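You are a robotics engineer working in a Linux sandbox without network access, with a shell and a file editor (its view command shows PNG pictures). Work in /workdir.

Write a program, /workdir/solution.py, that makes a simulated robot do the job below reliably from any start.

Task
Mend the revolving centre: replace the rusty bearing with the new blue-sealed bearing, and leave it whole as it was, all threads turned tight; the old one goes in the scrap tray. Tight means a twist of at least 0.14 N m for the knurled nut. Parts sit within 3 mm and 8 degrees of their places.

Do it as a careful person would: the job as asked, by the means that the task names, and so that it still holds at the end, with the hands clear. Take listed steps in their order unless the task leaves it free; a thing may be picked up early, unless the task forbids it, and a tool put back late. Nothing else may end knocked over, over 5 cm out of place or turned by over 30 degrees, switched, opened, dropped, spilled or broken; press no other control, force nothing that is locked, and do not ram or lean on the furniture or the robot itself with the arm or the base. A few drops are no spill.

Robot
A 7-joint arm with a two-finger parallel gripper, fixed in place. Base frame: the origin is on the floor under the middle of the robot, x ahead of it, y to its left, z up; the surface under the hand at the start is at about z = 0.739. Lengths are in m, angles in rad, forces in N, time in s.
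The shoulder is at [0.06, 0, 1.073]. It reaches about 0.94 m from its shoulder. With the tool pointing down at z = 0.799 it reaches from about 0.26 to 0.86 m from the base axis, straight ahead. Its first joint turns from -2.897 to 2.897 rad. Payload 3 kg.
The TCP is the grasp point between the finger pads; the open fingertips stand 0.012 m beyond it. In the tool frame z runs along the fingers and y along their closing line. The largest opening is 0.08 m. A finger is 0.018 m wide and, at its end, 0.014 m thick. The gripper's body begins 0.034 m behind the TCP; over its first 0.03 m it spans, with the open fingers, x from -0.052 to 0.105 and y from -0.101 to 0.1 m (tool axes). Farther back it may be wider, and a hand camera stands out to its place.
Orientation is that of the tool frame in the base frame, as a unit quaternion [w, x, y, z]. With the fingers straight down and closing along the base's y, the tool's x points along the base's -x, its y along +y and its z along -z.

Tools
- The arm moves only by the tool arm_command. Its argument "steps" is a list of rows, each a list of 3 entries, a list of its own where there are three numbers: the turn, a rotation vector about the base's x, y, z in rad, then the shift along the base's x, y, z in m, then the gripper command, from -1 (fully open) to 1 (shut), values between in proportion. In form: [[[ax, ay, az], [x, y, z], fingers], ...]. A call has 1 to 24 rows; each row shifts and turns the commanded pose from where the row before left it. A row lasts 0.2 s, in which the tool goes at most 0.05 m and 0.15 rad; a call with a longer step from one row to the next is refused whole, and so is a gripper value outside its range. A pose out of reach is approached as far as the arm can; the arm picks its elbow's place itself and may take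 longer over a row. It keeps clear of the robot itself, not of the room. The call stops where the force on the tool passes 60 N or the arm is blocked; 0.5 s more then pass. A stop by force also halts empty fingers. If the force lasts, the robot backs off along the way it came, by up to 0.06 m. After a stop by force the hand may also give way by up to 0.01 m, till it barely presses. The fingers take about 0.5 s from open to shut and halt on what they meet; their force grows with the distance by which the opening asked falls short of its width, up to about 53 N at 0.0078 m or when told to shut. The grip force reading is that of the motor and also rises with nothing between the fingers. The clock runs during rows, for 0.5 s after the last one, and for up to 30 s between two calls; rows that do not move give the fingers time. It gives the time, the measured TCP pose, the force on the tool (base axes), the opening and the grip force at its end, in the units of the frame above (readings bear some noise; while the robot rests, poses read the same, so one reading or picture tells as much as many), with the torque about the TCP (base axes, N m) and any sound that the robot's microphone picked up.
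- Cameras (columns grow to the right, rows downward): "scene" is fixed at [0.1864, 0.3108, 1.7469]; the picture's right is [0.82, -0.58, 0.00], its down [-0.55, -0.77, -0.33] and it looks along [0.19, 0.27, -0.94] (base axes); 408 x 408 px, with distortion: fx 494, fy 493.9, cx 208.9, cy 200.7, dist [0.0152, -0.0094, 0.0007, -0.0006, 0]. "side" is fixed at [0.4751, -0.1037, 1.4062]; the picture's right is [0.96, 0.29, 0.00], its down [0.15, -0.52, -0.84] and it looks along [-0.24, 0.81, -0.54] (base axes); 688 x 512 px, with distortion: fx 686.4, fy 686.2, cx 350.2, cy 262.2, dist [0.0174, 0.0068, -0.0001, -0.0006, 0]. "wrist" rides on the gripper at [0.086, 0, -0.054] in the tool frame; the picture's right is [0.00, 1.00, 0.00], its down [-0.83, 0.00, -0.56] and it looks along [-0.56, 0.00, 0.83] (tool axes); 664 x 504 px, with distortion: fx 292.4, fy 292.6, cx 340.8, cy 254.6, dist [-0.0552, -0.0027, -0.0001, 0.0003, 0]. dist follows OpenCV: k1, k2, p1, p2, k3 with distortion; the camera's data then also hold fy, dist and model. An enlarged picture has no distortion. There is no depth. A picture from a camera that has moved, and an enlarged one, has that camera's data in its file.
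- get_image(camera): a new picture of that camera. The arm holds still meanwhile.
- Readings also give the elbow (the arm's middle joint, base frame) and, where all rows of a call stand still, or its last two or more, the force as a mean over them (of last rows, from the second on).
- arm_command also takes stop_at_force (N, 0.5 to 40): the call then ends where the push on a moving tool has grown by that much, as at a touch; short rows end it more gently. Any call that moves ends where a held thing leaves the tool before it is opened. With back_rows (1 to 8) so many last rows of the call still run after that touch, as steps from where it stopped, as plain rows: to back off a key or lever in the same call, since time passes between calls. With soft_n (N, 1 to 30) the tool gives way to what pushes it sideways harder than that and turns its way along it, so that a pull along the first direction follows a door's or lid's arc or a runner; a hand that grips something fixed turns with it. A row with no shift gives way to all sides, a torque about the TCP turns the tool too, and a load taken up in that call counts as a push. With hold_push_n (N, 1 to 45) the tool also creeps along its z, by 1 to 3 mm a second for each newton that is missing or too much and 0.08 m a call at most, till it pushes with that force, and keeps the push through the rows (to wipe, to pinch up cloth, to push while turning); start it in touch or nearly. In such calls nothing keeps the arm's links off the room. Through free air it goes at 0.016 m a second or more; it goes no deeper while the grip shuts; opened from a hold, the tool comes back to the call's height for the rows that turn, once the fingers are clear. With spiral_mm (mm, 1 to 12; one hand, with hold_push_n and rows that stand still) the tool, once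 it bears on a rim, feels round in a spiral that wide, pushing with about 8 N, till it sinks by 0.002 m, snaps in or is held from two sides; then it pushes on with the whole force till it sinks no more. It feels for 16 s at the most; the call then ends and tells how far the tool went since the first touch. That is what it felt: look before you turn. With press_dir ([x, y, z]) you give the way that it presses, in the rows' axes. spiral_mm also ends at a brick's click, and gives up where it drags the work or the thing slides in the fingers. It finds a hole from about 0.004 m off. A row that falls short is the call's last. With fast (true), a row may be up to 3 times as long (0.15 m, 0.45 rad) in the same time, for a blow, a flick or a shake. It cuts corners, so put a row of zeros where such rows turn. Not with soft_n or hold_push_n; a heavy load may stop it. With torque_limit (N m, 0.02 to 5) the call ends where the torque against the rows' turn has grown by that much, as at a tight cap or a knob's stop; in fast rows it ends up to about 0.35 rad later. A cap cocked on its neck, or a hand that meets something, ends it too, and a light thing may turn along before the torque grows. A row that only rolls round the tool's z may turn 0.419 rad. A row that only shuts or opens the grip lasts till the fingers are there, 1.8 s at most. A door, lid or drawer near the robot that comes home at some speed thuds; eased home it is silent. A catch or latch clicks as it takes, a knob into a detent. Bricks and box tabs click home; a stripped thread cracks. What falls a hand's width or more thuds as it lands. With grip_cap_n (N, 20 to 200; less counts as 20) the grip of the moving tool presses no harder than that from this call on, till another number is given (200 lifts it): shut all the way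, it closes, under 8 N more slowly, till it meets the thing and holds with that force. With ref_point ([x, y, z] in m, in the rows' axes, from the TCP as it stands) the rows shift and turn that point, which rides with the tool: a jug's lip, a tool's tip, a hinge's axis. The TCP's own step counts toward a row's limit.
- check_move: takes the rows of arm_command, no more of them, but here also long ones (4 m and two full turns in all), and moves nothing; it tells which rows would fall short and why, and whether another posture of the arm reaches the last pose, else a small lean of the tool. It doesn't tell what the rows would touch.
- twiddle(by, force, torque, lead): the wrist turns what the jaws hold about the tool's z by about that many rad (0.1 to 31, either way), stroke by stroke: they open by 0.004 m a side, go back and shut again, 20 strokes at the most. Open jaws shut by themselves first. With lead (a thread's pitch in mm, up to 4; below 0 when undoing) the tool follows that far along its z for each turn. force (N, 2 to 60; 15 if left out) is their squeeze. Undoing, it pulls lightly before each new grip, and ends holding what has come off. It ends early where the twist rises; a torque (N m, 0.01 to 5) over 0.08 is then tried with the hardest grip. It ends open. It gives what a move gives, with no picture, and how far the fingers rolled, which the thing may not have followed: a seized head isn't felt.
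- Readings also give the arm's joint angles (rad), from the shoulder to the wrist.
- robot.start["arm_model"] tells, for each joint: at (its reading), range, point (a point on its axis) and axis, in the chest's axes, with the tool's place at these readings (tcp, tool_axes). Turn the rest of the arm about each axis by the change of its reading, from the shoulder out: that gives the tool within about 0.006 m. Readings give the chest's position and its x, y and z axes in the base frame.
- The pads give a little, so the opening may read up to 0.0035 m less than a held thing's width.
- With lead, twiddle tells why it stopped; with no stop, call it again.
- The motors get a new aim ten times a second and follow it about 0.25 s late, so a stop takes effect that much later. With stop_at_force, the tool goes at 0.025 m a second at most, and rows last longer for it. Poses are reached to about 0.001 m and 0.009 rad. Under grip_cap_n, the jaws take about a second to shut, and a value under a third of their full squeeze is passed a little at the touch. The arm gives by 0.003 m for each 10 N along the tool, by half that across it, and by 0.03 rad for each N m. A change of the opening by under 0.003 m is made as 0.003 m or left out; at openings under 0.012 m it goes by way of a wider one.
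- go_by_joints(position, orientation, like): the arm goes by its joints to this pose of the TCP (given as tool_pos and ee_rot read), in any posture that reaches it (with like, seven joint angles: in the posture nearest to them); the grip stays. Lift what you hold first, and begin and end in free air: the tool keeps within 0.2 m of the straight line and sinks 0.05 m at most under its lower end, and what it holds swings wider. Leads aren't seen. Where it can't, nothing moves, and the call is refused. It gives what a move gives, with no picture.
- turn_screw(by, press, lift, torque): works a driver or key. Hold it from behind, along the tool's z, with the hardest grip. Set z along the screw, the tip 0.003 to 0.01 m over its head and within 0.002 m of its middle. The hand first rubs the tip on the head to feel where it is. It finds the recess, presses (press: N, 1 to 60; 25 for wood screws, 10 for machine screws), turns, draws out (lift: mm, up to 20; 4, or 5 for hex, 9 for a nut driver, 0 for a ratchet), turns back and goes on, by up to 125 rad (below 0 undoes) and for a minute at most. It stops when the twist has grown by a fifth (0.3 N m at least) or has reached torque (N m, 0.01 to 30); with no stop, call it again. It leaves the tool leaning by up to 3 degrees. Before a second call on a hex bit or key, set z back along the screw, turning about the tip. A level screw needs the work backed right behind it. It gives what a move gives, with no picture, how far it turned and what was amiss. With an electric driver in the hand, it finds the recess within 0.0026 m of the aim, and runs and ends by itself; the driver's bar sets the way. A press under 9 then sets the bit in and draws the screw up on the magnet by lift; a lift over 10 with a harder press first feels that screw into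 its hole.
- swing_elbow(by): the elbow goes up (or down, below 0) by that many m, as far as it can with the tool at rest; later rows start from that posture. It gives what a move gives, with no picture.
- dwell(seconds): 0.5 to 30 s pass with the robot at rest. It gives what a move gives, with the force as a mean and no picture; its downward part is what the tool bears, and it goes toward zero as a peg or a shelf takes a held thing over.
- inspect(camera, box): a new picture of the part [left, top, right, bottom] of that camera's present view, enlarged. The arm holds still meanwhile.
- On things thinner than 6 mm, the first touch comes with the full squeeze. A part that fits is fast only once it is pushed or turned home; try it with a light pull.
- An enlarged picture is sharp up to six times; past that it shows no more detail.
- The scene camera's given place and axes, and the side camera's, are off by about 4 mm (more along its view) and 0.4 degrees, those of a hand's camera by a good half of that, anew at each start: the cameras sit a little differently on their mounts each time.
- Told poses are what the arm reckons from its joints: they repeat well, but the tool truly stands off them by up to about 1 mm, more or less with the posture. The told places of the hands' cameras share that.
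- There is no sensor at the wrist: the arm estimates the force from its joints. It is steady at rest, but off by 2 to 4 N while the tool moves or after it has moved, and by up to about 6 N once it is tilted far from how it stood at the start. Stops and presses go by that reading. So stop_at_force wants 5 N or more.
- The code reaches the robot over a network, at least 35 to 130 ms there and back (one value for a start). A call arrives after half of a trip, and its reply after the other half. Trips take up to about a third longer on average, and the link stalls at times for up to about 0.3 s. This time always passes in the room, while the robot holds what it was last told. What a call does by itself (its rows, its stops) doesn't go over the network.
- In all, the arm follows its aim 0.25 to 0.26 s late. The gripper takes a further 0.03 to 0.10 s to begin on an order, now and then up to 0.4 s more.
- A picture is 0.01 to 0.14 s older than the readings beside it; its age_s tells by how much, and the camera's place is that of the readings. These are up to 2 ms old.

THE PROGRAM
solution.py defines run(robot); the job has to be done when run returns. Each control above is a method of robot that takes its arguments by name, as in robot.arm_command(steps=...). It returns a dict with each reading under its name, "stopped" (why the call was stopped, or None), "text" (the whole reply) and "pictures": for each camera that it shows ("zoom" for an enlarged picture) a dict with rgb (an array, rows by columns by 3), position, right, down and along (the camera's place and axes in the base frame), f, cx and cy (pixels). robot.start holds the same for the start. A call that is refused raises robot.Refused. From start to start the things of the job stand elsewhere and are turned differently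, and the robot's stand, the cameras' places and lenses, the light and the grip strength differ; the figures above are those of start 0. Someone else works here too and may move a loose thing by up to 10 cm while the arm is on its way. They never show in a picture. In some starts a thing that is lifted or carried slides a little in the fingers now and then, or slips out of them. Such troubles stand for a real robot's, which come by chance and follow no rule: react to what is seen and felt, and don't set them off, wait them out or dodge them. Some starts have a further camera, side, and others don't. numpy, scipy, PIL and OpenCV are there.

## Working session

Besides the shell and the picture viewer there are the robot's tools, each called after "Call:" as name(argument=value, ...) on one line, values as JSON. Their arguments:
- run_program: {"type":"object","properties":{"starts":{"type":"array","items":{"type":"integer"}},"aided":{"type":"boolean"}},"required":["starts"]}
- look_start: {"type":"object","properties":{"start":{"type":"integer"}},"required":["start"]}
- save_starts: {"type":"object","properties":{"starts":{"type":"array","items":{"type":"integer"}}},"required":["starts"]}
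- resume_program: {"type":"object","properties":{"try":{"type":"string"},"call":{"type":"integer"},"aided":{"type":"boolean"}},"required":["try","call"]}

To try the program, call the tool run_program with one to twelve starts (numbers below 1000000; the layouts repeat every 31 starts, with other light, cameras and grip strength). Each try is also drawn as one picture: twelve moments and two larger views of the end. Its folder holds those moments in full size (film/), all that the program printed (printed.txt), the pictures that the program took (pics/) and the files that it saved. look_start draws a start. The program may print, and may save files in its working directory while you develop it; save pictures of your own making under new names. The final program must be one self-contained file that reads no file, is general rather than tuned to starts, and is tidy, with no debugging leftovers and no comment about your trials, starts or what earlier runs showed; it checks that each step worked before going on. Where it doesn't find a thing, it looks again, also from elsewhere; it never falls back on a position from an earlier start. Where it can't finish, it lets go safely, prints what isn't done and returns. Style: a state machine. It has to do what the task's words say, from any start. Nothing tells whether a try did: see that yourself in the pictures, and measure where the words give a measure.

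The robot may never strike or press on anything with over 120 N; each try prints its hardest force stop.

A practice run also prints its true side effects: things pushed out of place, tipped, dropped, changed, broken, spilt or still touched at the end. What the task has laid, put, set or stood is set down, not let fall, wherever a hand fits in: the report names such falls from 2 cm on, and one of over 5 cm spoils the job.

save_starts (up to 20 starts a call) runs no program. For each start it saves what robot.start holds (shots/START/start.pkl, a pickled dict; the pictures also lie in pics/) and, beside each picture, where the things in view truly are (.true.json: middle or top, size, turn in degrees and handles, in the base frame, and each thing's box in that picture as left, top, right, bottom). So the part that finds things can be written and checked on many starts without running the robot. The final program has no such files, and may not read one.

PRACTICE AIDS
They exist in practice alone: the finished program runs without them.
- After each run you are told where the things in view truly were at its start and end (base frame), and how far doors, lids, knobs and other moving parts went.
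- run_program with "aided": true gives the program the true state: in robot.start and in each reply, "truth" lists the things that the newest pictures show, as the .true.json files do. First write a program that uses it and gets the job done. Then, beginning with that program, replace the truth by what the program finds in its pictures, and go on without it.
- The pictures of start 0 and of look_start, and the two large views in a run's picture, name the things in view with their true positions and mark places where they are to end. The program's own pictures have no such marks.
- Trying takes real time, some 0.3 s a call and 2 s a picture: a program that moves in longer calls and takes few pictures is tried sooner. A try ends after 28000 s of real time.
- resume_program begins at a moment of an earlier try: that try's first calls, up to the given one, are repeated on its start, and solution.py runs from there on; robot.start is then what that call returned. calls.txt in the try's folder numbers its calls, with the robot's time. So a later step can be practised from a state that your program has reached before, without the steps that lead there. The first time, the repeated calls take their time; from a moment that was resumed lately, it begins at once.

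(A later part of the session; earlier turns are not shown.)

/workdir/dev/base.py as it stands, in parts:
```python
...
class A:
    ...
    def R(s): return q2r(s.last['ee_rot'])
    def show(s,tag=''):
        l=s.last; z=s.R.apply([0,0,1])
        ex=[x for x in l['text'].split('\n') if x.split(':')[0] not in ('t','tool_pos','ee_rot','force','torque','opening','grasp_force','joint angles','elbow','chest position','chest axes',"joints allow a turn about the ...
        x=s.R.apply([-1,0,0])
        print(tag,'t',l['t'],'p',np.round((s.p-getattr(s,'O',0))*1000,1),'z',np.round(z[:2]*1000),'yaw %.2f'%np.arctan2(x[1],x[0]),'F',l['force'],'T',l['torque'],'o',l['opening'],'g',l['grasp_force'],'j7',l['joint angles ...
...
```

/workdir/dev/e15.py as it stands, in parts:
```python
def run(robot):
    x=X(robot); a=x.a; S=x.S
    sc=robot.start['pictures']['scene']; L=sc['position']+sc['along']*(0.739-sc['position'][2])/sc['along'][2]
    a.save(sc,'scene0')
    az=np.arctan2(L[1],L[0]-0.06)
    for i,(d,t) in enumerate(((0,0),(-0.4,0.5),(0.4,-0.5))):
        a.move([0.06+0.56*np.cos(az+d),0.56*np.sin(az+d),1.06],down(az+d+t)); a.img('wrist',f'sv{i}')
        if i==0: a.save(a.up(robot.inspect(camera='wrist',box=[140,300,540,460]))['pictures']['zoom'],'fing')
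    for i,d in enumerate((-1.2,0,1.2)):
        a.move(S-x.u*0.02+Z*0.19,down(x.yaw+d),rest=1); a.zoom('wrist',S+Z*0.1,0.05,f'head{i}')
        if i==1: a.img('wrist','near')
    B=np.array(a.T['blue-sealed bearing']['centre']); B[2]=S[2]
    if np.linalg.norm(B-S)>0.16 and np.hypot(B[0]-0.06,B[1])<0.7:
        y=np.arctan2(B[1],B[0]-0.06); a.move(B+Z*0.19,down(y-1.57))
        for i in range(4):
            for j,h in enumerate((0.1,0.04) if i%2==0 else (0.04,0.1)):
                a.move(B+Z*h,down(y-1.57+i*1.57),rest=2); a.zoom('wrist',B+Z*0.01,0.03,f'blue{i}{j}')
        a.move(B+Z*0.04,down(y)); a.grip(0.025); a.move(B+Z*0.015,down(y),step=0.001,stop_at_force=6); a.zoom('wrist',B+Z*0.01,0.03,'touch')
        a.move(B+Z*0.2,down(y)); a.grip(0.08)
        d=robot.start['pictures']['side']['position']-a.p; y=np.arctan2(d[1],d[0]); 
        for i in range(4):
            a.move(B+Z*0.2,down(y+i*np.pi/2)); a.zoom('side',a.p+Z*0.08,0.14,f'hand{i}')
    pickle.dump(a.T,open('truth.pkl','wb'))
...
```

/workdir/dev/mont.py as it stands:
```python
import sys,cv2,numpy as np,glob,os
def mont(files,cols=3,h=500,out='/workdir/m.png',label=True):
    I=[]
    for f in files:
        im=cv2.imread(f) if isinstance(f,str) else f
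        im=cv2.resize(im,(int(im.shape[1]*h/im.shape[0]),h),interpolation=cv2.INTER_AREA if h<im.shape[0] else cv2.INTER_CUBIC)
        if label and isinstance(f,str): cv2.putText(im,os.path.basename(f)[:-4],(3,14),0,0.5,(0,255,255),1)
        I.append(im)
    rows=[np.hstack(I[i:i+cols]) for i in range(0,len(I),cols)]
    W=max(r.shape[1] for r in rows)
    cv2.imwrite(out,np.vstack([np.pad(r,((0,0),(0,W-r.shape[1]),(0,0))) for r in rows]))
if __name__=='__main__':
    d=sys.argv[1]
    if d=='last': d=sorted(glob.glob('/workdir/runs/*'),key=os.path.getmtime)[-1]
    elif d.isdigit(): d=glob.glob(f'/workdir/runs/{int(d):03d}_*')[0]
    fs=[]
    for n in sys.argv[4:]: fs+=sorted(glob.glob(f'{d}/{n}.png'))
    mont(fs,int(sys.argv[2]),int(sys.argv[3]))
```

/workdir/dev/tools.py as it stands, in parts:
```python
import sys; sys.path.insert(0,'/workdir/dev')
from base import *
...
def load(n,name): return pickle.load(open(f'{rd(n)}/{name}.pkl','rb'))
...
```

View /workdir/m.png

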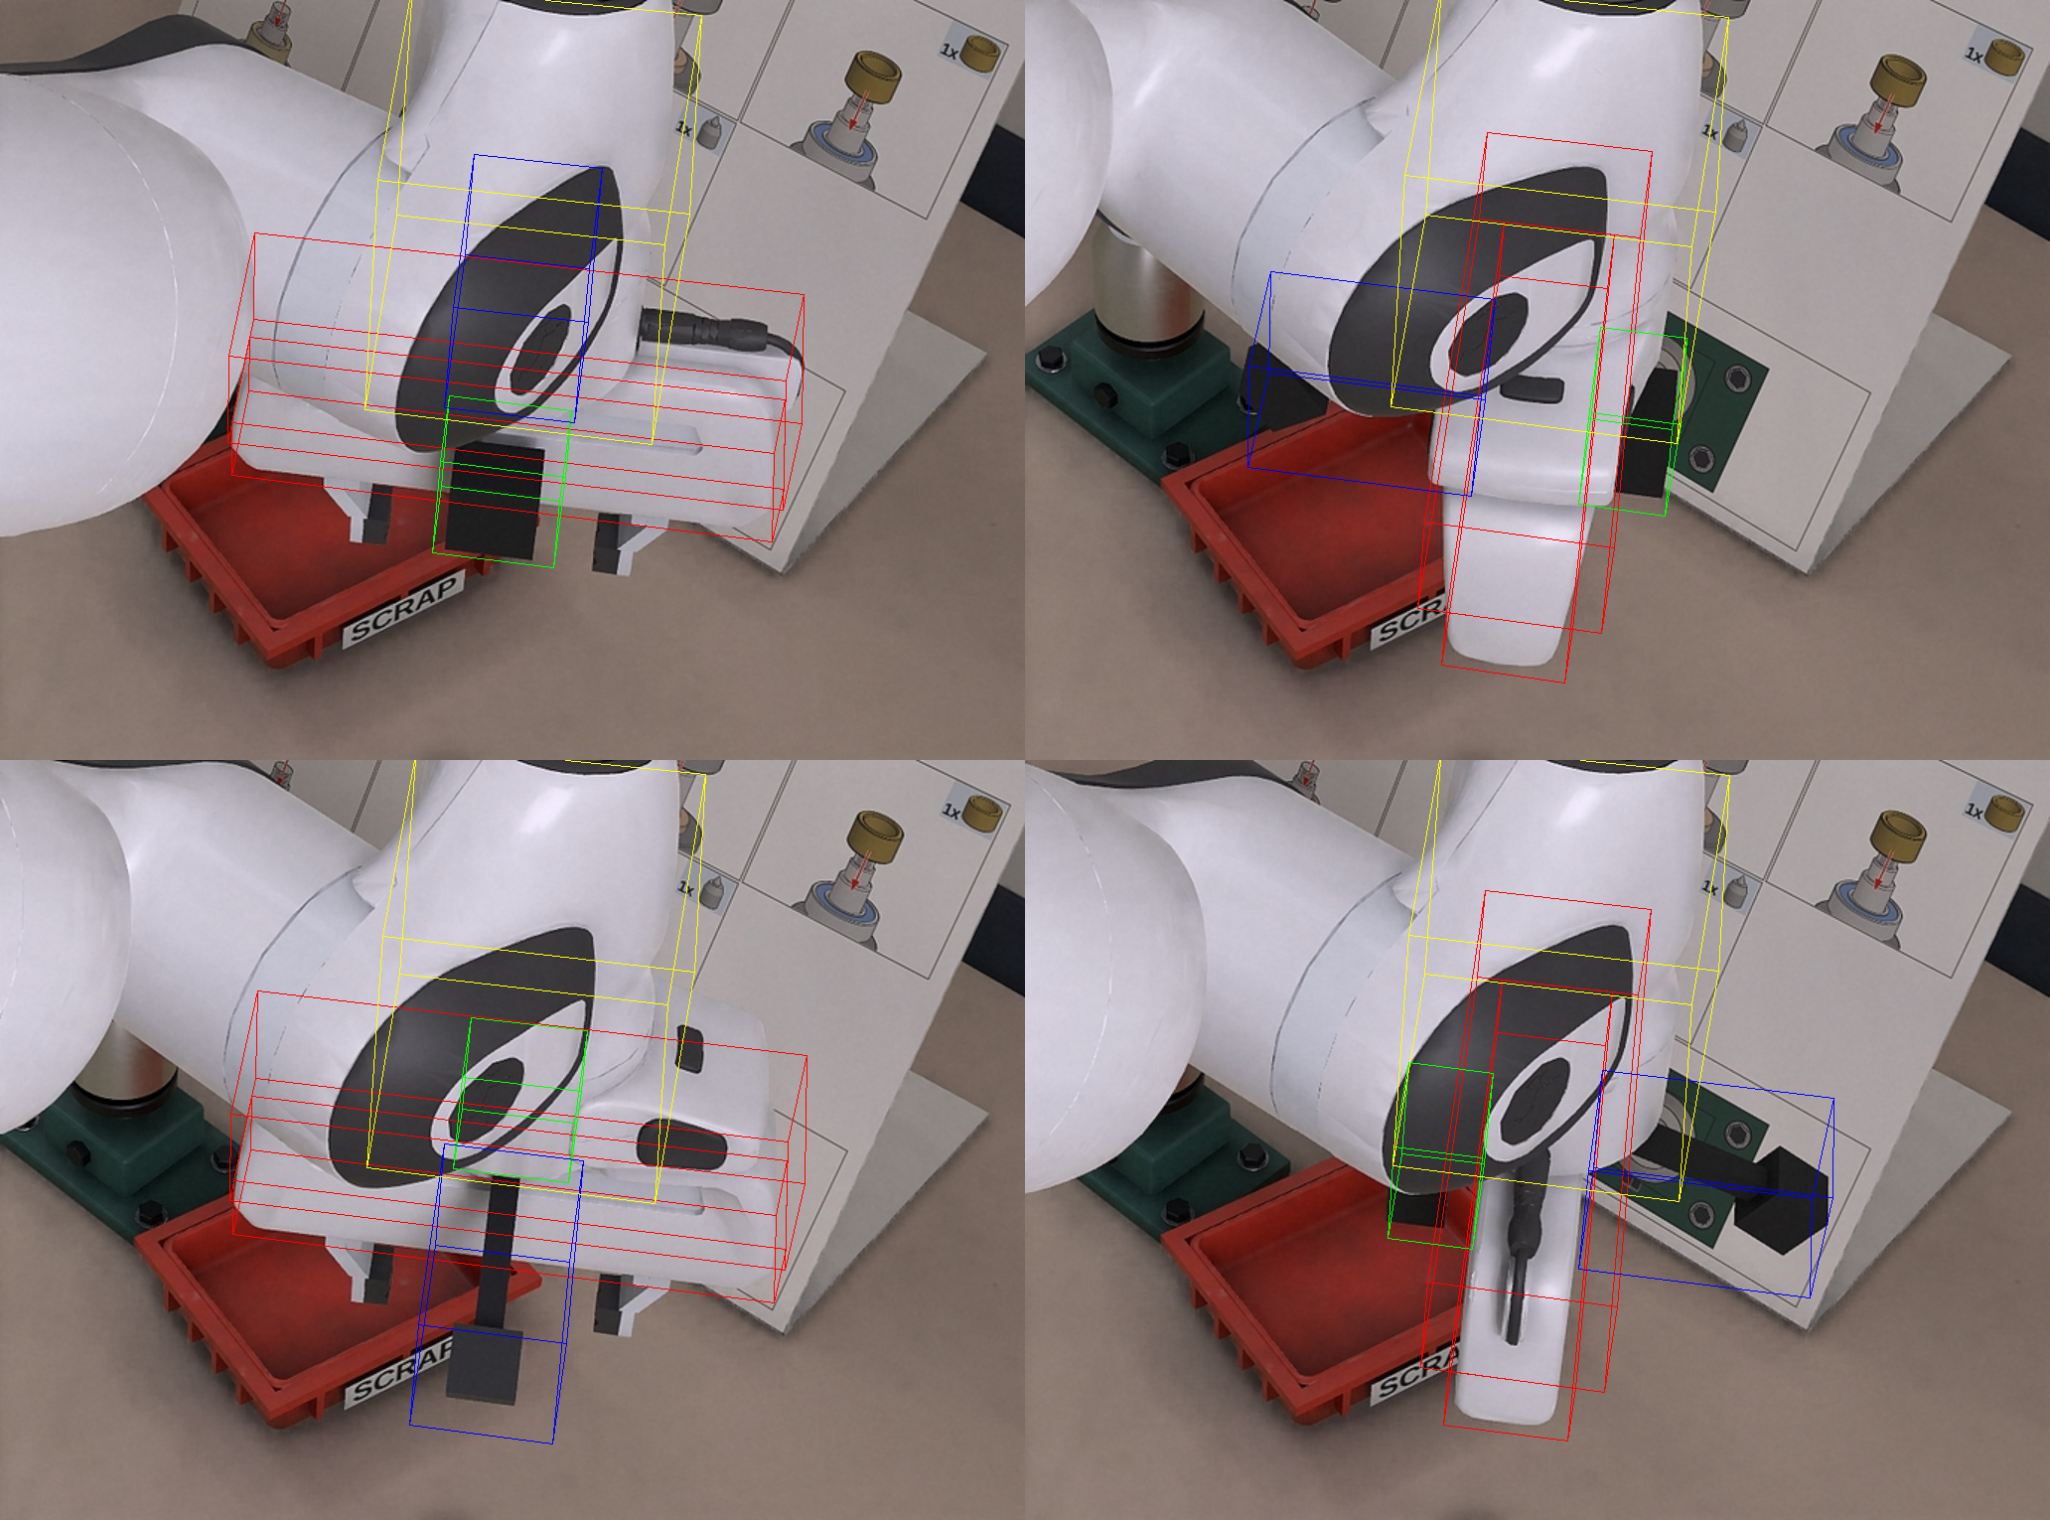

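```bash
mkdir -p /workdir/src && cd /workdir
cat > src/00_head.py <<'E'
"""Mend the revolving centre: change its rusty bearing for the blue-sealed one.

A state machine takes the head, nut, red bearing and spacer off the spindle and parks them, lays the
rusty bearing in the scrap tray, and builds the centre up again round the new bearing. Every part is
measured by fitting its shape to the edges in the hand camera's pictures: before it is gripped, in
the hand, and after it is let go. Lengths are in metres unless they are multiplied by MM.
"""
from collections import namedtuple
from itertools import product

import cv2
import numpy as np
from scipy.optimize import minimize
from scipy.spatial import cKDTree
from scipy.spatial.transform import Rotation

MM = 1e-3
UP = np.array([0.0, 0.0, 1.0])
FLAT = np.array([1.0, 1.0, 0.0])


# ---------------------------------------------------------------------------------------- geometry

def unit(v):
    return v / (np.linalg.norm(v, axis=-1, keepdims=True) + 1e-12)


def wrap(angle, middle=0.0):
    return (angle - middle + np.pi) % (2 * np.pi) - np.pi + middle


def turn(vector):
    return Rotation.from_rotvec(vector).as_matrix()


def turn_vector(matrix):
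    return Rotation.from_matrix(matrix).as_rotvec()


def heading(angle):
    return np.array([np.cos(angle), np.sin(angle), 0.0])


def swing(a, b):
    """The shortest turn that takes direction a to direction b."""
    axis = np.cross(a, b)
    return turn(unit(axis) * np.arctan2(np.linalg.norm(axis), a @ b))


def corners(low, high):
    return np.array(list(product(*zip(low, high))), float)


class Pose:
    """A rigid placement: position p and axes R (columns)."""

    def __init__(self, p, R=None):
        self.p = np.array(p, float)
        self.R = np.eye(3) if R is None else R

    def __call__(self, points):
        return points @ self.R.T + self.p

    def __matmul__(self, other):
        return Pose(self(other.p), self.R @ other.R)

    def inverse(self):
        return Pose(-self.p @ self.R, self.R.T)

    def local(self, points):
        return (points - self.p) @ self.R

    def shifted(self, by):
        return Pose(self.p + by, self.R)

    def turned(self, matrix, about=None):
        about = self.p if about is None else about
        return Pose(about + matrix @ (self.p - about), matrix @ self.R)

    @property
    def axis(self):
        return self.R[:, 2]

    @property
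    def tilt(self):
        """Angle between the z axis and the vertical line."""
        return np.arccos(min(1.0, abs(self.R[2, 2])))

E
cat > src/10_shapes.py <<'E'

# ------------------------------------------------------------------------------------------ shapes

class Turned:
    """A body of revolution about z, with its origin in the middle of its foot.

    outline: (radius, z) of the outside from foot to top. circles: (radius, z) of the edges that show.
    """

    def __init__(self, outline, circles, bore=0.0):
        self.outline = np.array(outline, float) * MM
        self.circles = np.array(circles, float) * MM
        self.bore = bore * MM
        self.radius, self.height = self.outline.max(0)

    def contour(self, eye):
        """Points and directions of the edges that can be seen from the eye."""
        points, directions = [], []
        for r, z in self.circles:
            a = np.linspace(0, 2 * np.pi, int(r / MM * 2.5) + 16, endpoint=False)
            points.append(np.c_[r * np.cos(a), r * np.sin(a), np.full_like(a, z)])
            directions.append(np.c_[-np.sin(a), np.cos(a), 0 * a])
        for (r0, z0), (r1, z1) in zip(self.outline, self.outline[1:]):
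            if z1 - z0 < 3 * MM:
                continue
            cosine = (r0 + (r1 - r0) / (z1 - z0) * (eye[2] - z0)) / (np.hypot(*eye[:2]) + 1e-9)
            for side in (-1, 1) if abs(cosine) < 1 else ():
                out = heading(np.arctan2(eye[1], eye[0]) + side * np.arccos(cosine))
                line = np.linspace(r0 * out + z0 * UP, r1 * out + z1 * UP, int((z1 - z0) / (2 * MM)) + 2)
                points.append(line[1:-1])
                directions.append(unit(line[2:] - line[:-2]))
        points, directions = np.vstack(points), np.vstack(directions)
        steps = np.geomspace(0.7 * MM, 70 * MM, 22)[:, None, None]
        seen = ~self.holds(points + steps * unit(eye - points)).any(0)
        return points[seen], directions[seen]

    def holds(self, points, skin=0.08 * MM):
        r, z = np.hypot(points[..., 0], points[..., 1]), points[..., 2]
        outer = [np.interp(z + dz, self.outline[:, 1], self.outline[:, 0], 0, 0) for dz in (-skin, skin)]
        return (r < np.minimum(*outer) - skin) & (r > self.bore + skin)


class Wire:
    """Straight edges, each given by its two ends."""

    def __init__(self, edges):
        lines = [np.linspace(a, b, 16) for a, b in np.array(edges, float)]
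        self.points = np.vstack([line[1:-1] for line in lines])
        self.directions = np.vstack([unit(line[2:] - line[:-2]) for line in lines])

    def contour(self, eye):
        return self.points, self.directions


def ring(radius, bore, height, chamfer, marks=()):
    """A chamfered ring, alike on both faces; marks are the radii of further circles on them."""
    outline = [(radius - chamfer, 0), (radius, chamfer), (radius, height - chamfer), (radius - chamfer, height)]
    return Turned(outline, outline + list(product(marks, (0, height))), bore)

E
cat > src/20_vision.py <<'E'

# ------------------------------------------------------------------------------------------ vision

Fit = namedtuple("Fit", "pose score")


class View:
    """An enlarged picture (these have no distortion) with its camera."""

    EDGE_TURN = 12.0    # pixels that count as much as half a radian between two edges

    def __init__(self, picture, shift=0.0):
        self.rgb = np.asarray(picture["rgb"], np.float32)
        axes = np.array([picture["right"], picture["down"], picture["along"]], float).T
        self.camera = Pose(np.array(picture["position"]) + shift, axes)
        self.f = picture["f"]
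        self.middle = np.array([picture["cx"], picture["cy"]])
        self.hidden = np.zeros(self.rgb.shape[:2], np.uint8)
        self._edges = None

    def project(self, points):
        local = self.camera.local(points)
        return self.middle + self.f * local[..., :2] / np.maximum(local[..., 2:], 0.01)

    def on_level(self, pixels, z):
        """Where the rays through these pixels reach the height z."""
        xy = (np.asarray(pixels, float) - self.middle) / self.f
        rays = xy @ self.camera.R[:, :2].T + self.camera.axis
        return self.camera.p + rays * (z - self.camera.p[2]) / np.minimum(rays[..., 2:], -0.05)

    def scale(self, point):
        """Pixels per metre at a point."""
        return self.f / max(self.camera.local(point)[2], 0.01)

    def silhouette(self, *solids):
        """Mask of convex solids, each given by its corners."""
        mask = np.zeros_like(self.hidden)
        for points in solids:
            hull = cv2.convexHull(np.round(self.project(points) * 16).astype(np.int32))
            cv2.fillConvexPoly(mask, hull, 1, shift=4)
        return mask

    def sample(self, image, pixels, outside=0):
        u, v = np.moveaxis(np.round(pixels).astype(int), -1, 0)
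        inside = (u >= 0) & (v >= 0) & (u < image.shape[1]) & (v < image.shape[0])
        return np.where(inside, image[v * inside, u * inside], outside)

    def shows(self, points):
        return self.sample(self.hidden, self.project(points), 1) == 0

    def edge_key(self, pixels, normals):
        x, y = np.moveaxis(np.broadcast_to(normals, pixels.shape), -1, 0)
        return np.concatenate([pixels, self.EDGE_TURN * np.stack([x * x - y * y, 2 * x * y], -1)], -1)

    @property
    def edges(self):
        """Search tree over the picture's edge points and their directions."""
        if self._edges is None:
            image = cv2.GaussianBlur(np.sqrt(self.rgb + 10), (0, 0), 1.3)
            gx, gy = (cv2.Sobel(image, cv2.CV_32F, *order) for order in ((1, 0), (0, 1)))
            strongest = np.argmax(gx * gx + gy * gy, 2)[..., None]
            gx, gy = (100 * np.take_along_axis(g, strongest, 2)[..., 0] for g in (gx, gy))
            size = np.hypot(gx, gy)
            floor = max(30.0, 4 * np.percentile(size, 30))
            found = cv2.Canny(gx.astype(np.int16), gy.astype(np.int16), floor, 1.8 * floor, L2gradient=True)
            v, u = np.nonzero((found > 0) & (self.hidden == 0))
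            keys = self.edge_key(np.c_[u, v].astype(float), unit(np.c_[gx[v, u], gy[v, u]]))
            self._edges = cKDTree(np.vstack([keys, np.full(4, -1e4)]))
        return self._edges

    def trace(self, shape, pose):
        """A shape's visible edge points: in space, in the picture, and their normals there."""
        points, directions = shape.contour(pose.local(self.camera.p))
        ahead, points = pose(points + 1e-4 * directions), pose(points)
        pixels, seen = self.project(points), self.shows(points)
        normals = unit(self.project(ahead) - pixels)[:, ::-1] * [1, -1]
        return points[seen], pixels[seen], normals[seen]


def refine(shape, views, pose, slack, reach=1.5 * MM):
    """Draw a shape onto the nearest edges. slack: how far it may go along and about its own axes."""
    start, score = pose, 0.0
    for width in np.r_[np.geomspace(reach, 0.25 * MM, 9), [0.25 * MM] * 3]:
        gone = np.r_[(pose.p - start.p) @ pose.R, turn_vector(start.R.T @ pose.R)]
        stiffness = np.diag(1 / np.maximum(slack, 1e-7) ** 2)
        pull, matches = -stiffness @ gone, []
        for view in views:
            points, pixels, normals = view.trace(shape, pose)
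            sigma = max(1.5, width * view.scale(pose.p))
            distance, index = view.edges.query(view.edge_key(pixels, normals))
            gap = np.sum((view.edges.data[index, :2] - pixels) * normals, 1)
            match = np.exp(-0.5 * (gap / sigma) ** 2) * (distance < 2 * sigma + 2)
            along = np.stack([np.sum((view.project(points + 1e-5 * e) - pixels) * normals, 1) / 1e-5
                              for e in pose.R.T], 1)
            slope = np.c_[along, np.cross(pose.local(points), along)]
            stiffness += (slope.T * match) @ slope / sigma ** 2
            pull += (slope.T * match) @ gap / sigma ** 2
            matches.append(match)
        step = np.linalg.solve(stiffness, pull)
        pose = pose @ Pose(step[:3], turn(step[3:]))
        matches = np.concatenate(matches)
        score = matches.sum() / max(len(matches), 60)
    return Fit(pose, score)


def match(shape, views, guesses, shifts, slack, keep=6):
    """Best fit of a shape among the guessed poses, each tried with all the given shifts."""
    trials = []
    for guess in guesses:
        total, count = np.zeros(len(shifts)), 0
        for view in views:
            points, _, normals = view.trace(shape, guess)
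            some = slice(None, None, len(points) // 60 + 1)
            width = 1.2 * MM * view.scale(guess.p) + 2
            keys = view.edge_key(view.project(points[some] + shifts[:, None]), normals[some])
            distance, _ = view.edges.query(keys, distance_upper_bound=width)
            total += np.maximum(0, 1 - (distance / width) ** 2).sum(1)
            count += keys.shape[1]
        for _ in range(3):
            best = np.argmax(total)
            trials.append(Fit(guess.shifted(shifts[best]), total[best] / max(count, 25)))
            total[np.linalg.norm(shifts - shifts[best], axis=1) < 2 * MM] = -1
    trials.sort(key=lambda trial: -trial.score)
    return max((refine(shape, views, trial.pose, slack) for trial in trials[:keep]), key=lambda fit: fit.score)


def grid(x, y, z, step=1.5 * MM):
    """Shifts that fill a box of these half sizes."""
    return np.array(list(product(*(np.arange(-int(h / step), int(h / step) + 1) * step for h in (x, y, z)))))

E
cat > dev/lib.py <<'E'
import glob,pickle,os,json,sys,time
sys.path.insert(0,'/workdir/dev')
from mont import mont
for _f in sorted(glob.glob('/workdir/src/*.py')): exec(compile(open(_f).read(),_f,'exec'))
np.set_printoptions(precision=2, suppress=True, linewidth=170)
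def old(run,st,name):
    d=pickle.load(open(f'/workdir/runs/{run:03d}_start{st}/{name}.pkl','rb')); q=d['q']
    v=View(d['pic']); v.tool=Pose(d['p'],Rotation.from_quat([q[1],q[2],q[3],q[0]]).as_matrix()); v.opening=d['o']; return v
def draw(view,shape=None,pose=None,k=1,edges=False,gain=1):
    im=np.clip(view.rgb[:,:,::-1]*gain,0,255).astype(np.uint8).copy()
    im[view.hidden>0]=im[view.hidden>0]*0.7+np.array([60,0,0])
    if k!=1: im=cv2.resize(im,None,fx=k,fy=k,interpolation=cv2.INTER_CUBIC)
    if edges:
        e=np.round((view.edges.data[:-1,:2]+.5)*k-.5).astype(int); im[e[:,1],e[:,0]]=(0,255,255)
    if shape is not None:
        _,px,n=view.trace(shape,pose); d,i=view.edges.query(view.edge_key(px,n)); gap=np.abs(np.sum((view.edges.data[i,:2]-px)*n,1))
        for p,dd,g in zip(px,d,gap): cv2.circle(im,tuple(np.round(((p+.5)*k-.5)*8).astype(int).tolist()),12,(0,255,0) if dd<6 and g<2 else (255,0,255),-1,cv2.LINE_AA,3)
    return im
E
cat > /tmp/a.py <<'E'
import sys; sys.path.insert(0,'dev')
from lib import *
blue=ring(21,10.5,12,0.8,(18.6,12.8,11.2))
head=Turned([(27,0),(27,41),(19,58.2),(11,58.21),(11,64),(0.5,81)],[(27,0),(19,58.2),(11,58.21)])
ims=[]
for st in (1,10,14):
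    T=pickle.load(open(f'runs/019_start{st}/truth.pkl','rb'))
    b=T['blue-sealed bearing']; g=Pose([*b['centre'][:2],b['foot_top_z'][0]])
    v=old(19,st,'blue01'); t=time.time(); f=match(blue,[v],[g],grid(.007,.007,.005),np.r_[[.01]*3,.05,.05,0]); print(st,(f.pose.p-g.p)*1e3,f.pose.axis*57,f.score,time.time()-t)
    ims.append(draw(v,blue,f.pose,edges=True))
    b=T['centre head']; g=Pose([*b['centre'][:2],b['foot_top_z'][0]])
    v=old(19,st,'head1'); f=match(head,[v],[g],grid(.007,.007,.005),np.r_[[.01]*3,.0,.0,0]); print(st,(f.pose.p-g.p)*1e3,f.pose.axis*57,f.score)
    ims.append(draw(v,head,f.pose,edges=True))
mont(ims[0::2]+ims[1::2],3,504)
E
python3 /tmp/a.py
```

```text
1 [ 1.77 -1.73 -3.16] [ 0.19  0.04 57.  ] 0.7864667553343082 0.12366533279418945
1 [ 0.35  1.66 -4.27] [ 0.  0. 57.] 0.7957386478933731
10 [0.66 2.11 1.99] [ 0.5  -0.38 57.  ] 0.8201499853189643 0.13065242767333984
10 [-1.87  0.24  0.94] [-0. -0. 57.] 0.8238429841992635
14 [-0.86  1.9   3.87] [ 0.14 -0.09 57.  ] 0.8456779855291849 0.10172748565673828
14 [-2.43  0.34  3.14] [ 0.  0. 57.] 0.7722085504216795
```

View /workdir/m.png

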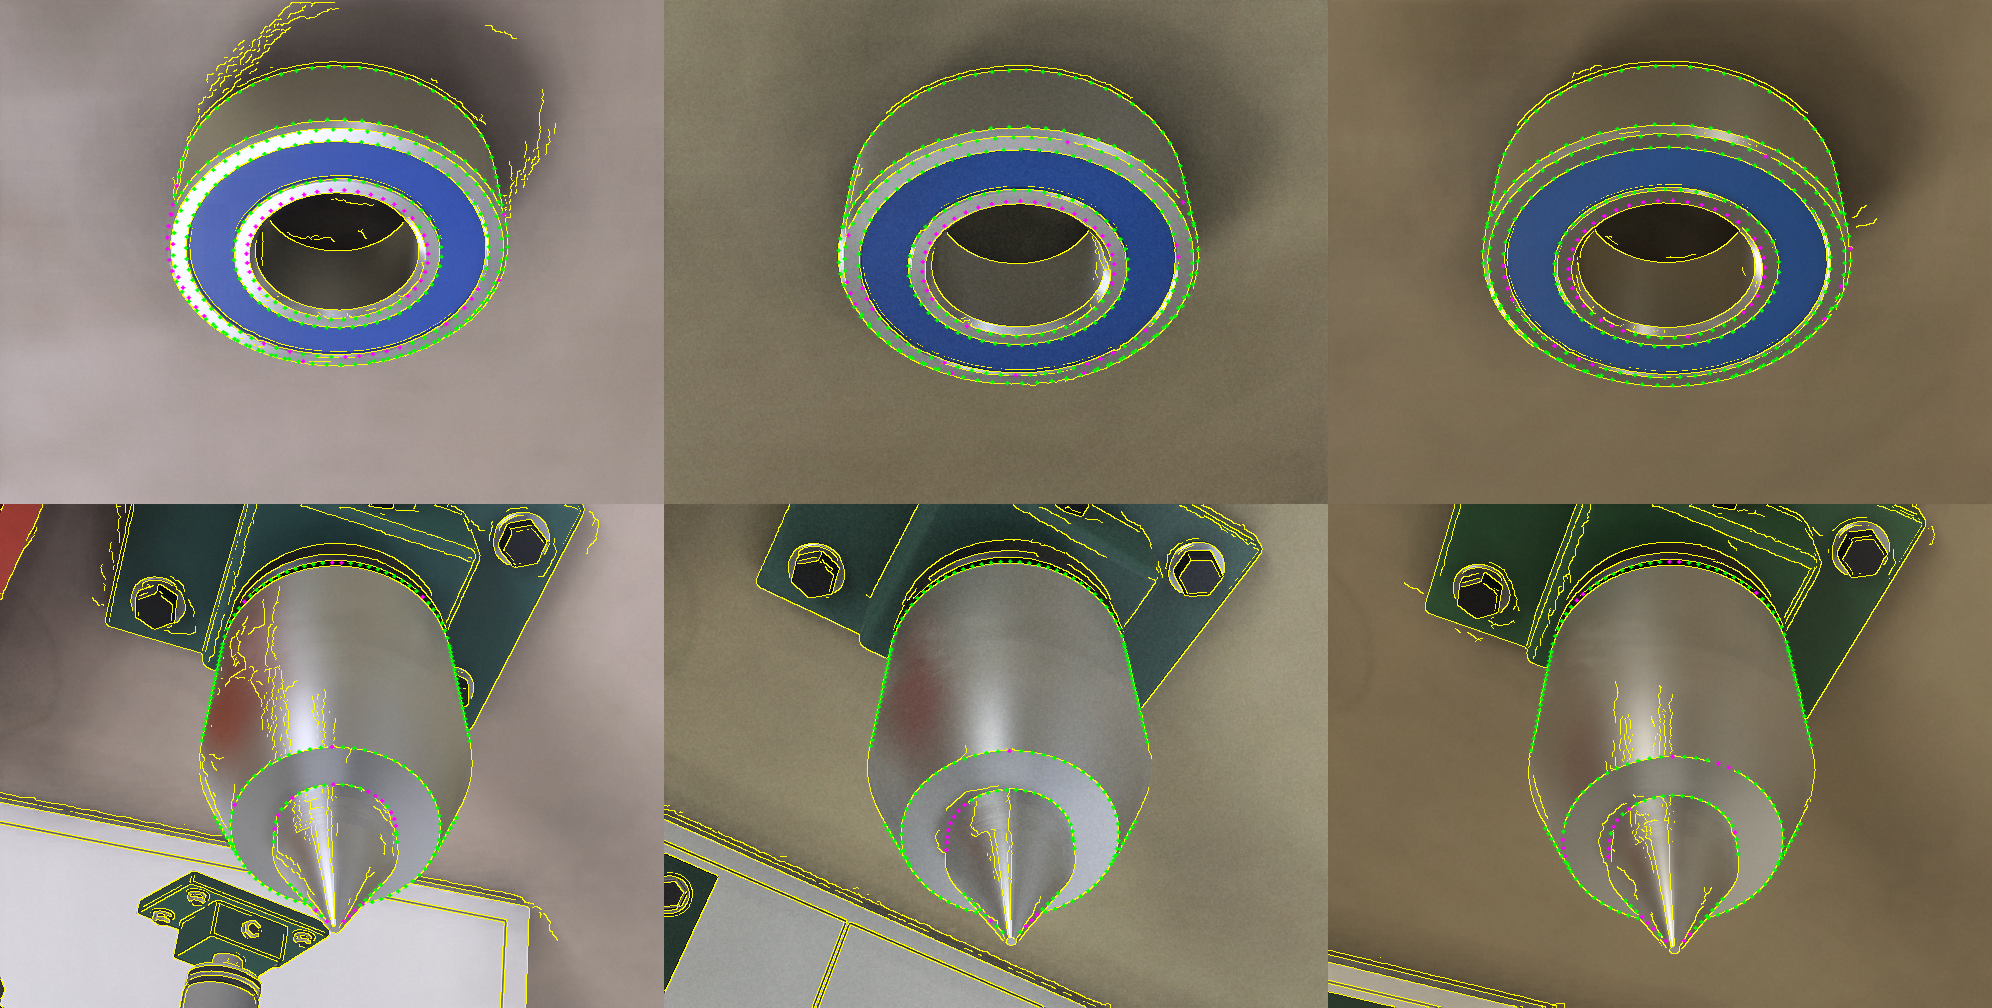

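```bash
cd /workdir && cat > /tmp/b.py <<'E'
import sys; sys.path.insert(0,'dev')
from lib import *
from scipy.optimize import least_squares
def mk(s):
    c=s[0]; ol=[(21-c,0),(21,c),(21,12-c),(21-c,12)]
    return Turned(ol,[(21,c),(21,12-c),(21-c,12),(s[1],12),(s[2],12),(s[3],12-s[4]),(s[3],s[4])],s[3]+s[4])
s0=np.array([.8,18.6,12.8,10.4,.5])
res={}
for st in (1,3,10,13,14,23,24,27):
    T=pickle.load(open(f'runs/019_start{st}/truth.pkl','rb'))
    V=[old(19,st,f'blue{i}{j}') for i in range(4) for j in range(2)]
    cams=[v.camera for v in V]; sh=mk(s0); F=[]
    z0=T['blue-sealed bearing']['foot_top_z'][0]
    for v in V:
        F.append(match(sh,[v],[Pose([*v.tool.p[:2],z0])],grid(.007,.007,.005),np.r_[[.01]*3,.05,.05,0]))
    print(st,[round(f.score,2) for f in F])
    if min(f.score for f in F)<0.5: continue
    # solve p_true = cam @ (dt + dR p_cam)
    pc=np.array([c.local(f.pose.p+UP*0.012) for c,f in zip(cams,F)]); ax=np.array([f.pose.axis@c.R for c,f in zip(cams,F)])
    vt=old(19,st,'touch'); ztop=vt.tool.p[2]-0.0122
    def r(x):
        D=Pose(x[3:6]*MM,turn(x[6:9]*1e-3)); P=np.array([c(D(p)) for c,p in zip(cams,pc)]); A=np.array([c.R@D.R@a for c,a in zip(cams,ax)])
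        return np.r_[((P-F[0].pose.p)/MM-x[:3]).ravel()/0.15,A[:,:2].ravel()/0.005,x[6:]/4,(x[2]*MM+F[0].pose.p[2]-ztop)/MM*10]
    o=least_squares(r,np.zeros(9)); D=Pose(o.x[3:6]*MM,turn(o.x[6:9]*1e-3))
    print('  dt',o.x[3:6],'dr',o.x[6:],'rms',np.std(o.fun[:24])*.15,'table by touch - true %.2f'%((ztop-.012-z0)*1e3), 'xy-true',(F[0].pose.p+o.x[:3]*MM-T['blue-sealed bearing']['centre'])[:2]*1e3)
    print('  zres',o.fun[:24].reshape(8,3)[:,2]*.15)
    res[st]=D
    # refine the shape
    def cost(s): 
        sh=mk(s); tot=0
        for v,f in zip(V[1:3],F[1:3]):
            p=refine(sh,[v],f.pose,np.r_[[.01]*3,.05,.05,0],.4*MM).pose
            _,px,n=v.trace(sh,p); d,i=v.edges.query(v.edge_key(px,n)); g=np.sum((v.edges.data[i,:2]-px)*n,1); tot+=np.mean(np.exp(-g*g/2)*(d<5))
        return -tot/2
    if st in (1,10,14):
        o=minimize(cost,s0,method='Nelder-Mead',options=dict(maxfev=120,initial_simplex=np.vstack([s0,s0+np.eye(5)*.15]))); print('  shape',o.x,o.fun)
pickle.dump({k:(v.p,v.R) for k,v in res.items()},open('dev/cal19.pkl','wb'))
E
python3 /tmp/b.py
```

```text
1 [np.float64(0.84), np.float64(0.82), np.float64(0.82), np.float64(0.84), np.float64(0.84), np.float64(0.84), np.float64(0.86), np.float64(0.84)]
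  dt [-1.03  0.17 -3.82] dr [-0.43  0.39  0.35] rms 0.1760763163641408 table by touch - true -0.20 xy-true [-0.14 -0.49]
  zres [-0.24  0.31 -0.19 -0.05 -0.27  0.23  0.2   0.  ]
  shape [ 0.57 18.43 12.71 10.13  0.7 ] -0.8412863476899998
3 [np.float64(0.84), np.float64(0.01), np.float64(0.04), np.float64(0.0), np.float64(0.0), np.float64(0.0), np.float64(0.0), np.float64(0.0)]
10 [np.float64(0.85), np.float64(0.85), np.float64(0.79), np.float64(0.78), np.float64(0.86), np.float64(0.83), np.float64(0.81), np.float64(0.8)]
  dt [-1.58 -0.66  1.66] dr [-4.43 -1.34 -0.56] rms 0.1815402133980483 table by touch - true 0.60 xy-true [-0.24  0.28]
  zres [ 0.18 -0.    0.25 -0.16 -0.07  0.23 -0.22 -0.21]
  shape [ 0.57 18.42 12.76 10.17  0.7 ] -0.8075037357140212
13 [np.float64(0.0), np.float64(0.0), np.float64(0.0), np.float64(0.0), np.float64(0.0), np.float64(0.0), np.float64(0.0), np.float64(0.0)]
14 [np.float64(0.84), np.float64(0.87), np.float64(0.82), np.float64(0.83), np.float64(0.82), np.float64(0.81), np.float64(0.82), np.float64(0.83)]
  dt [-1.22 -0.55  2.79] dr [-0.92 -0.5  -0.59] rms 0.18830893119652675 table by touch - true 1.10 xy-true [-0.8  -0.11]
  zres [-0.25  0.22 -0.01 -0.34 -0.04  0.37  0.15 -0.1 ]
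  shape [ 0.63 18.49 12.8  10.13  0.71] -0.8089803605876088
23 [np.float64(0.85), np.float64(0.83), np.float64(0.82), np.float64(0.83), np.float64(0.86), np.float64(0.83), np.float64(0.84), np.float64(0.83)]
  dt [-0.4  -1.45  1.3 ] dr [2.07 3.04 2.  ] rms 0.16623062694336302 table by touch - true 1.00 xy-true [0.35 0.24]
  zres [ 0.32  0.34 -0.1  -0.25 -0.33 -0.1   0.11  0.01]
24 [np.float64(0.83), np.float64(0.82), np.float64(0.82), np.float64(0.83), np.float64(0.86), np.float64(0.83), np.float64(0.8), np.float64(0.83)]
  dt [ 1.13 -2.33  1.18] dr [ 3.69 -2.53 -1.55] rms 0.1622317655552101 table by touch - true -0.10 xy-true [-0.04 -0.48]
  zres [ 0.14  0.12  0.2   0.04 -0.2  -0.1   0.   -0.2 ]
27 [np.float64(0.84), np.float64(0.85), np.float64(0.81), np.float64(0.84), np.float64(0.84), np.float64(0.85), np.float64(0.82), np.float64(0.84)]
  dt [ -0.1   13.32 -18.46] dr [-3.22 -0.53 -0.13] rms 0.21595150005047783 table by touch - true 23.00 xy-true [0.26 0.31]
  zres [-0.59 -0.08  0.01 -0.18  0.22  0.2   0.35  0.06]
```

```bash
cd /workdir && cat > /tmp/c.py <<'E'
import sys; sys.path.insert(0,'dev')
from lib import *
C={k:Pose(*v) for k,v in pickle.load(open('dev/cal19.pkl','rb')).items()}
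ims=[]
for name in ('touch','fing'):
  for st in (1,14,24):
    v=old(19,st,name); v.camera=v.camera@C[st]
    for side in (-1,1):
        y=np.arange(-8,22,.1); z=np.arange(16,-28,-.1); Y,Z=np.meshgrid(y,z)
        P=v.tool(np.dstack([Y*0+9,side*(Y+v.opening*500),Z])*MM); uv=v.project(P).astype(np.float32)
        im=cv2.remap((np.sqrt(v.rgb[:,:,::-1])*16).astype(np.uint8),uv[...,0],uv[...,1],cv2.INTER_CUBIC)
        for yy in range(-5,22,5): im[::4,int((yy+8)*10)]=(0,0,255); cv2.putText(im,str(yy),(int((yy+8)*10),10),0,.4,(0,0,255))
        for zz in range(15,-28,-5): im[int((16-zz)*10),::4]=(0,0,255); cv2.putText(im,str(zz),(0,int((16-zz)*10)),0,.4,(0,0,255))
        ims.append(im)
mont(ims,6,440)
E
python3 /tmp/c.py
```

```text
(no output)
```

View /workdir/m.png

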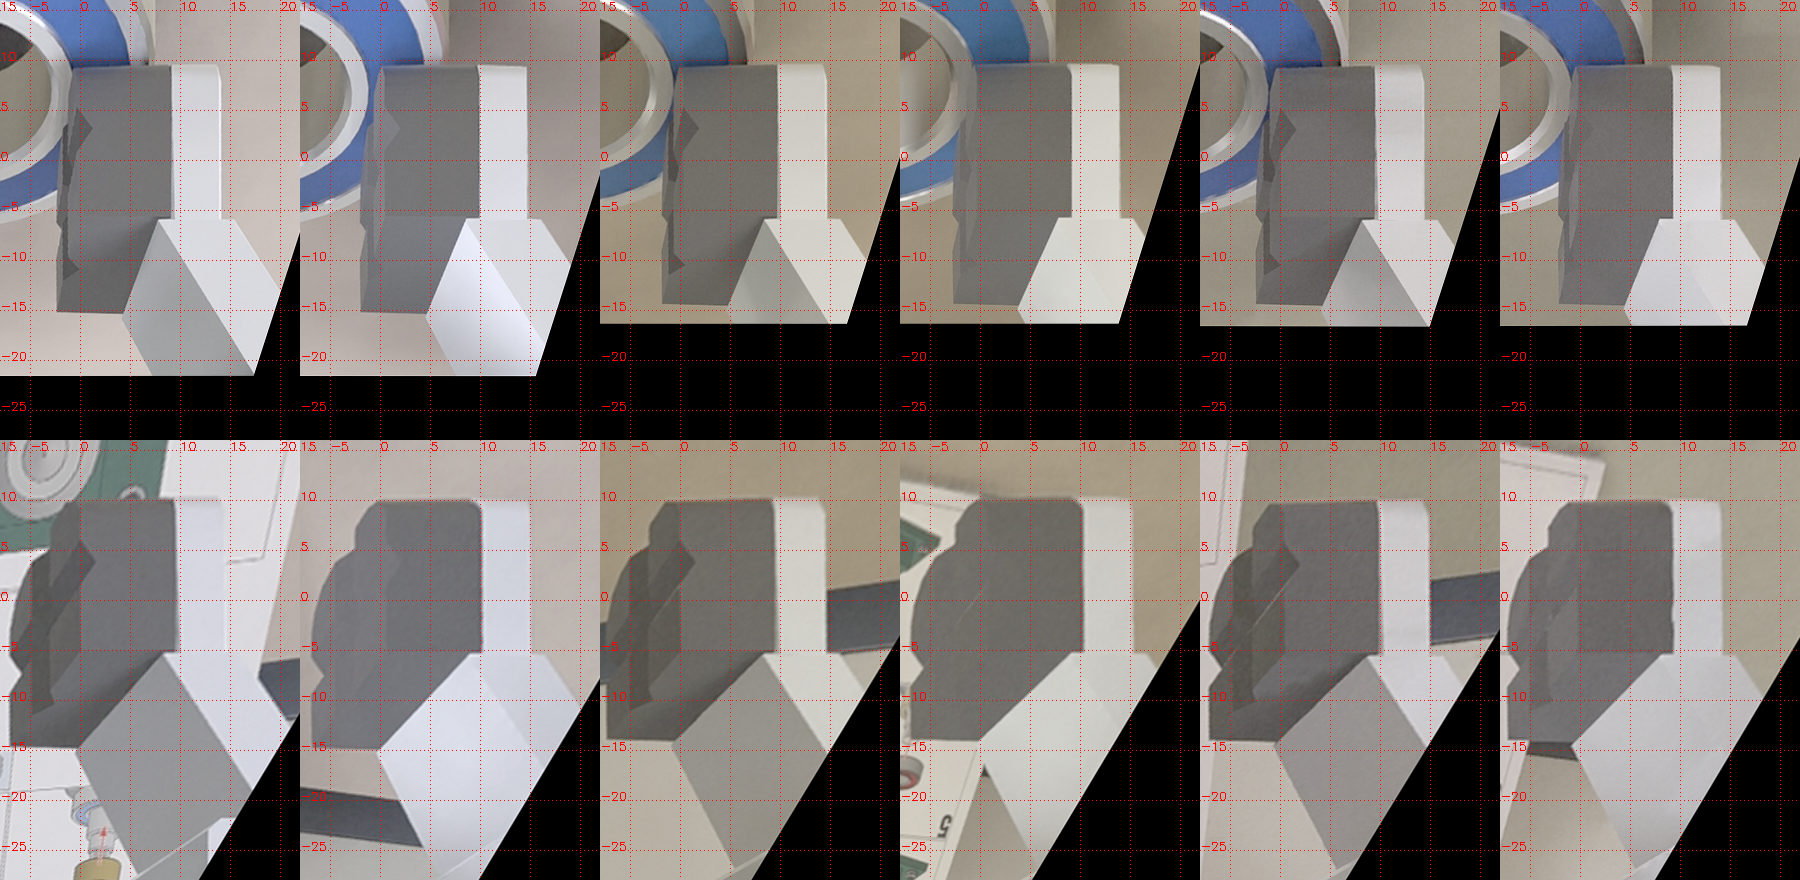

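```bash
cd /workdir && cat > /tmp/c.py <<'E'
import sys; sys.path.insert(0,'dev')
from lib import *
C={k:Pose(*v) for k,v in pickle.load(open('dev/cal19.pkl','rb')).items()}
def pads(o,s=(10,9.65,14.5,8.3,-5.3,-5.0)):
    E=np.array([[(9,1,s[0]),(9,13,s[0])],[(9,s[1],9),(9,s[1],-5)],[(9,s[2],9),(9,s[2],-5)],[(8,s[3],s[4]),(-8,s[3],s[4])],[(-9,0.5,s[5]),(-9,8,s[5])]])*MM+[0,o/2,0]
    return Wire(np.vstack([E,E*[1,-1,1]]))
head=Turned([(26.3,0),(27,.7),(27,41),(19,58.2),(11,58.21),(11,64),(0.7,81)],[(27,.7),(19,58.2),(11,58.21)])
ims=[];out={}
for st in (1,10,14,23,24,2,3,8,13,17,26,27):
    v=old(19,st,'fing'); w=pads(v.opening); g=v.tool
    f=match(w,[v],[g],grid(.008,.008,.008),np.r_[[.01]*3,0,0,0])
    d=g.local(f.pose.p); out[st]=-d
    ref=-g.local((v.camera@C[st]@v.camera.inverse())(g.p))*1e3 if st in C and st!=27 else None
    vt=old(19,st,'touch') if ref is not None else v
    print(st,v.opening,'%.2f'%f.score,d*1e3,ref,'mount',v.tool.local(v.camera.p)*1e3,vt.tool.local(vt.camera.p)*1e3)
    T=pickle.load(open(f'runs/019_start{st}/truth.pkl','rb')); b=T['centre head']; g=Pose([*b['centre'][:2],b['foot_top_z'][0]]); s='      '
    for i in range(3):
        h=old(19,st,f'head{i}'); h.camera=h.camera.shifted(-h.tool.R@d)
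        ff=match(head,[h],[g],grid(.005,.005,.005),np.r_[[.01]*3,0,0,0]); s+=f' {(ff.pose.p-g.p)*1e3} {ff.score:.2f}'
    print(s)
    if len(ims)<2: ims.append(draw(v,w,f.pose,k=1.5,edges=True))
pickle.dump(out,open('dev/pad19.pkl','wb'))
mont(ims,2,700)
E
python3 /tmp/c.py
```

```text
1 0.0801 0.94 [-1.55  1.29  3.06] [-1.99  1.02  3.28] mount [ 86.22   0.4  -54.94] [ 85.4    0.34 -55.1 ]
       [ 0.65 -0.78 -1.48] 0.86 [ 0.71  0.04 -1.66] 0.85 [ 0.45  0.16 -1.5 ] 0.87
10 0.08 0.96 [ 0.27  1.21 -1.95] [ 0.64  1.69 -1.37] mount [ 85.2   -0.44 -55.38] [ 85.41  -0.02 -55.05]
       [-0.98  0.37 -0.94] 0.80 [-0.8  -0.31 -0.84] 0.86 [-0.09 -1.06 -0.74] 0.86
14 0.0801 0.97 [ 1.75  1.61 -2.8 ] [ 1.16  1.24 -2.54] mount [ 86.43   0.64 -55.04] [ 85.47   0.01 -55.14]
       [-0.12 -0.01 -0.13] 0.85 [ 0.18  1.17 -0.04] 0.81 [-0.74  1.68 -0.06] 0.88
23 0.0799 0.95 [-0.66 -0.02 -2.59] [-0.59  0.19 -2.07] mount [ 85.48   0.29 -55.16] [ 85.5   -0.03 -54.76]
       [ 0.37 -0.54 -0.23] 0.82 [ 0.29  0.33 -0.82] 0.76 [ 0.18 -0.04 -0.64] 0.84
24 0.0801 0.94 [-1.37 -1.27 -2.77] [-1.47 -0.96 -2.6 ] mount [ 85.79  -0.04 -55.3 ] [ 85.35  -0.02 -55.33]
       [ 0.02  0.6  -0.97] 0.79 [-0.26  1.23 -1.53] 0.74 [-0.72  0.16 -1.15] 0.82
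2 0.08 0.95 [ 3.08 -0.29  0.33] None mount [ 85.71  -0.04 -55.1 ] [ 85.71  -0.04 -55.1 ]
       [-0.37  0.04 -1.18] 0.80 [-0.56 -0.57 -0.83] 0.74 [ 0.2  -0.66 -1.05] 0.87
3 0.0801 0.94 [ 2.53 -0.24 -5.55] None mount [ 85.55   0.13 -55.28] [ 85.55   0.13 -55.28]
       [ 0.28 -0.02 -0.02] 0.84 [ 0.33 -0.26 -0.68] 0.79 [ 0.44 -0.04 -0.78] 0.87
8 0.08 0.94 [-1.31  0.58 -0.53] None mount [ 85.36   0.27 -55.29] [ 85.36   0.27 -55.29]
       [-0.42  0.91 -1.34] 0.84 [-1.    0.64 -1.8 ] 0.83 [-0.53  0.2  -1.84] 0.82
13 0.08 0.93 [-0.37 -0.03 -1.35] None mount [ 85.48   0.22 -55.07] [ 85.48   0.22 -55.07]
       [ 1.41  2.51 -1.73] 0.79 [ 1.52  2.58 -1.88] 0.81 [ 1.42  2.44 -1.74] 0.79
17 0.0799 0.94 [ 2.03  1.   -6.41] None mount [ 85.65   0.46 -55.16] [ 85.65   0.46 -55.16]
       [ 0.27 -0.42 -1.95] 0.82 [ 0.23 -0.29 -1.88] 0.82 [-0.09 -0.21 -1.89] 0.87
26 0.08 0.95 [ 0.34 -2.25 -3.58] None mount [ 85.17   0.15 -55.74] [ 85.17   0.15 -55.74]
       [-0.34 -0.14 -1.37] 0.85 [-0.05 -0.36 -1.26] 0.83 [ 0.4  -0.51 -1.21] 0.83
27 0.08 0.89 [ 0.27  0.17 -1.06] None mount [ 85.17   0.14 -56.19] [ 85.17   0.14 -56.19]
       [ 0.16  0.22 -2.3 ] 0.85 [ 0.59 -0.47 -2.77] 0.82 [ 1.41 -0.54 -2.16] 0.84
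```

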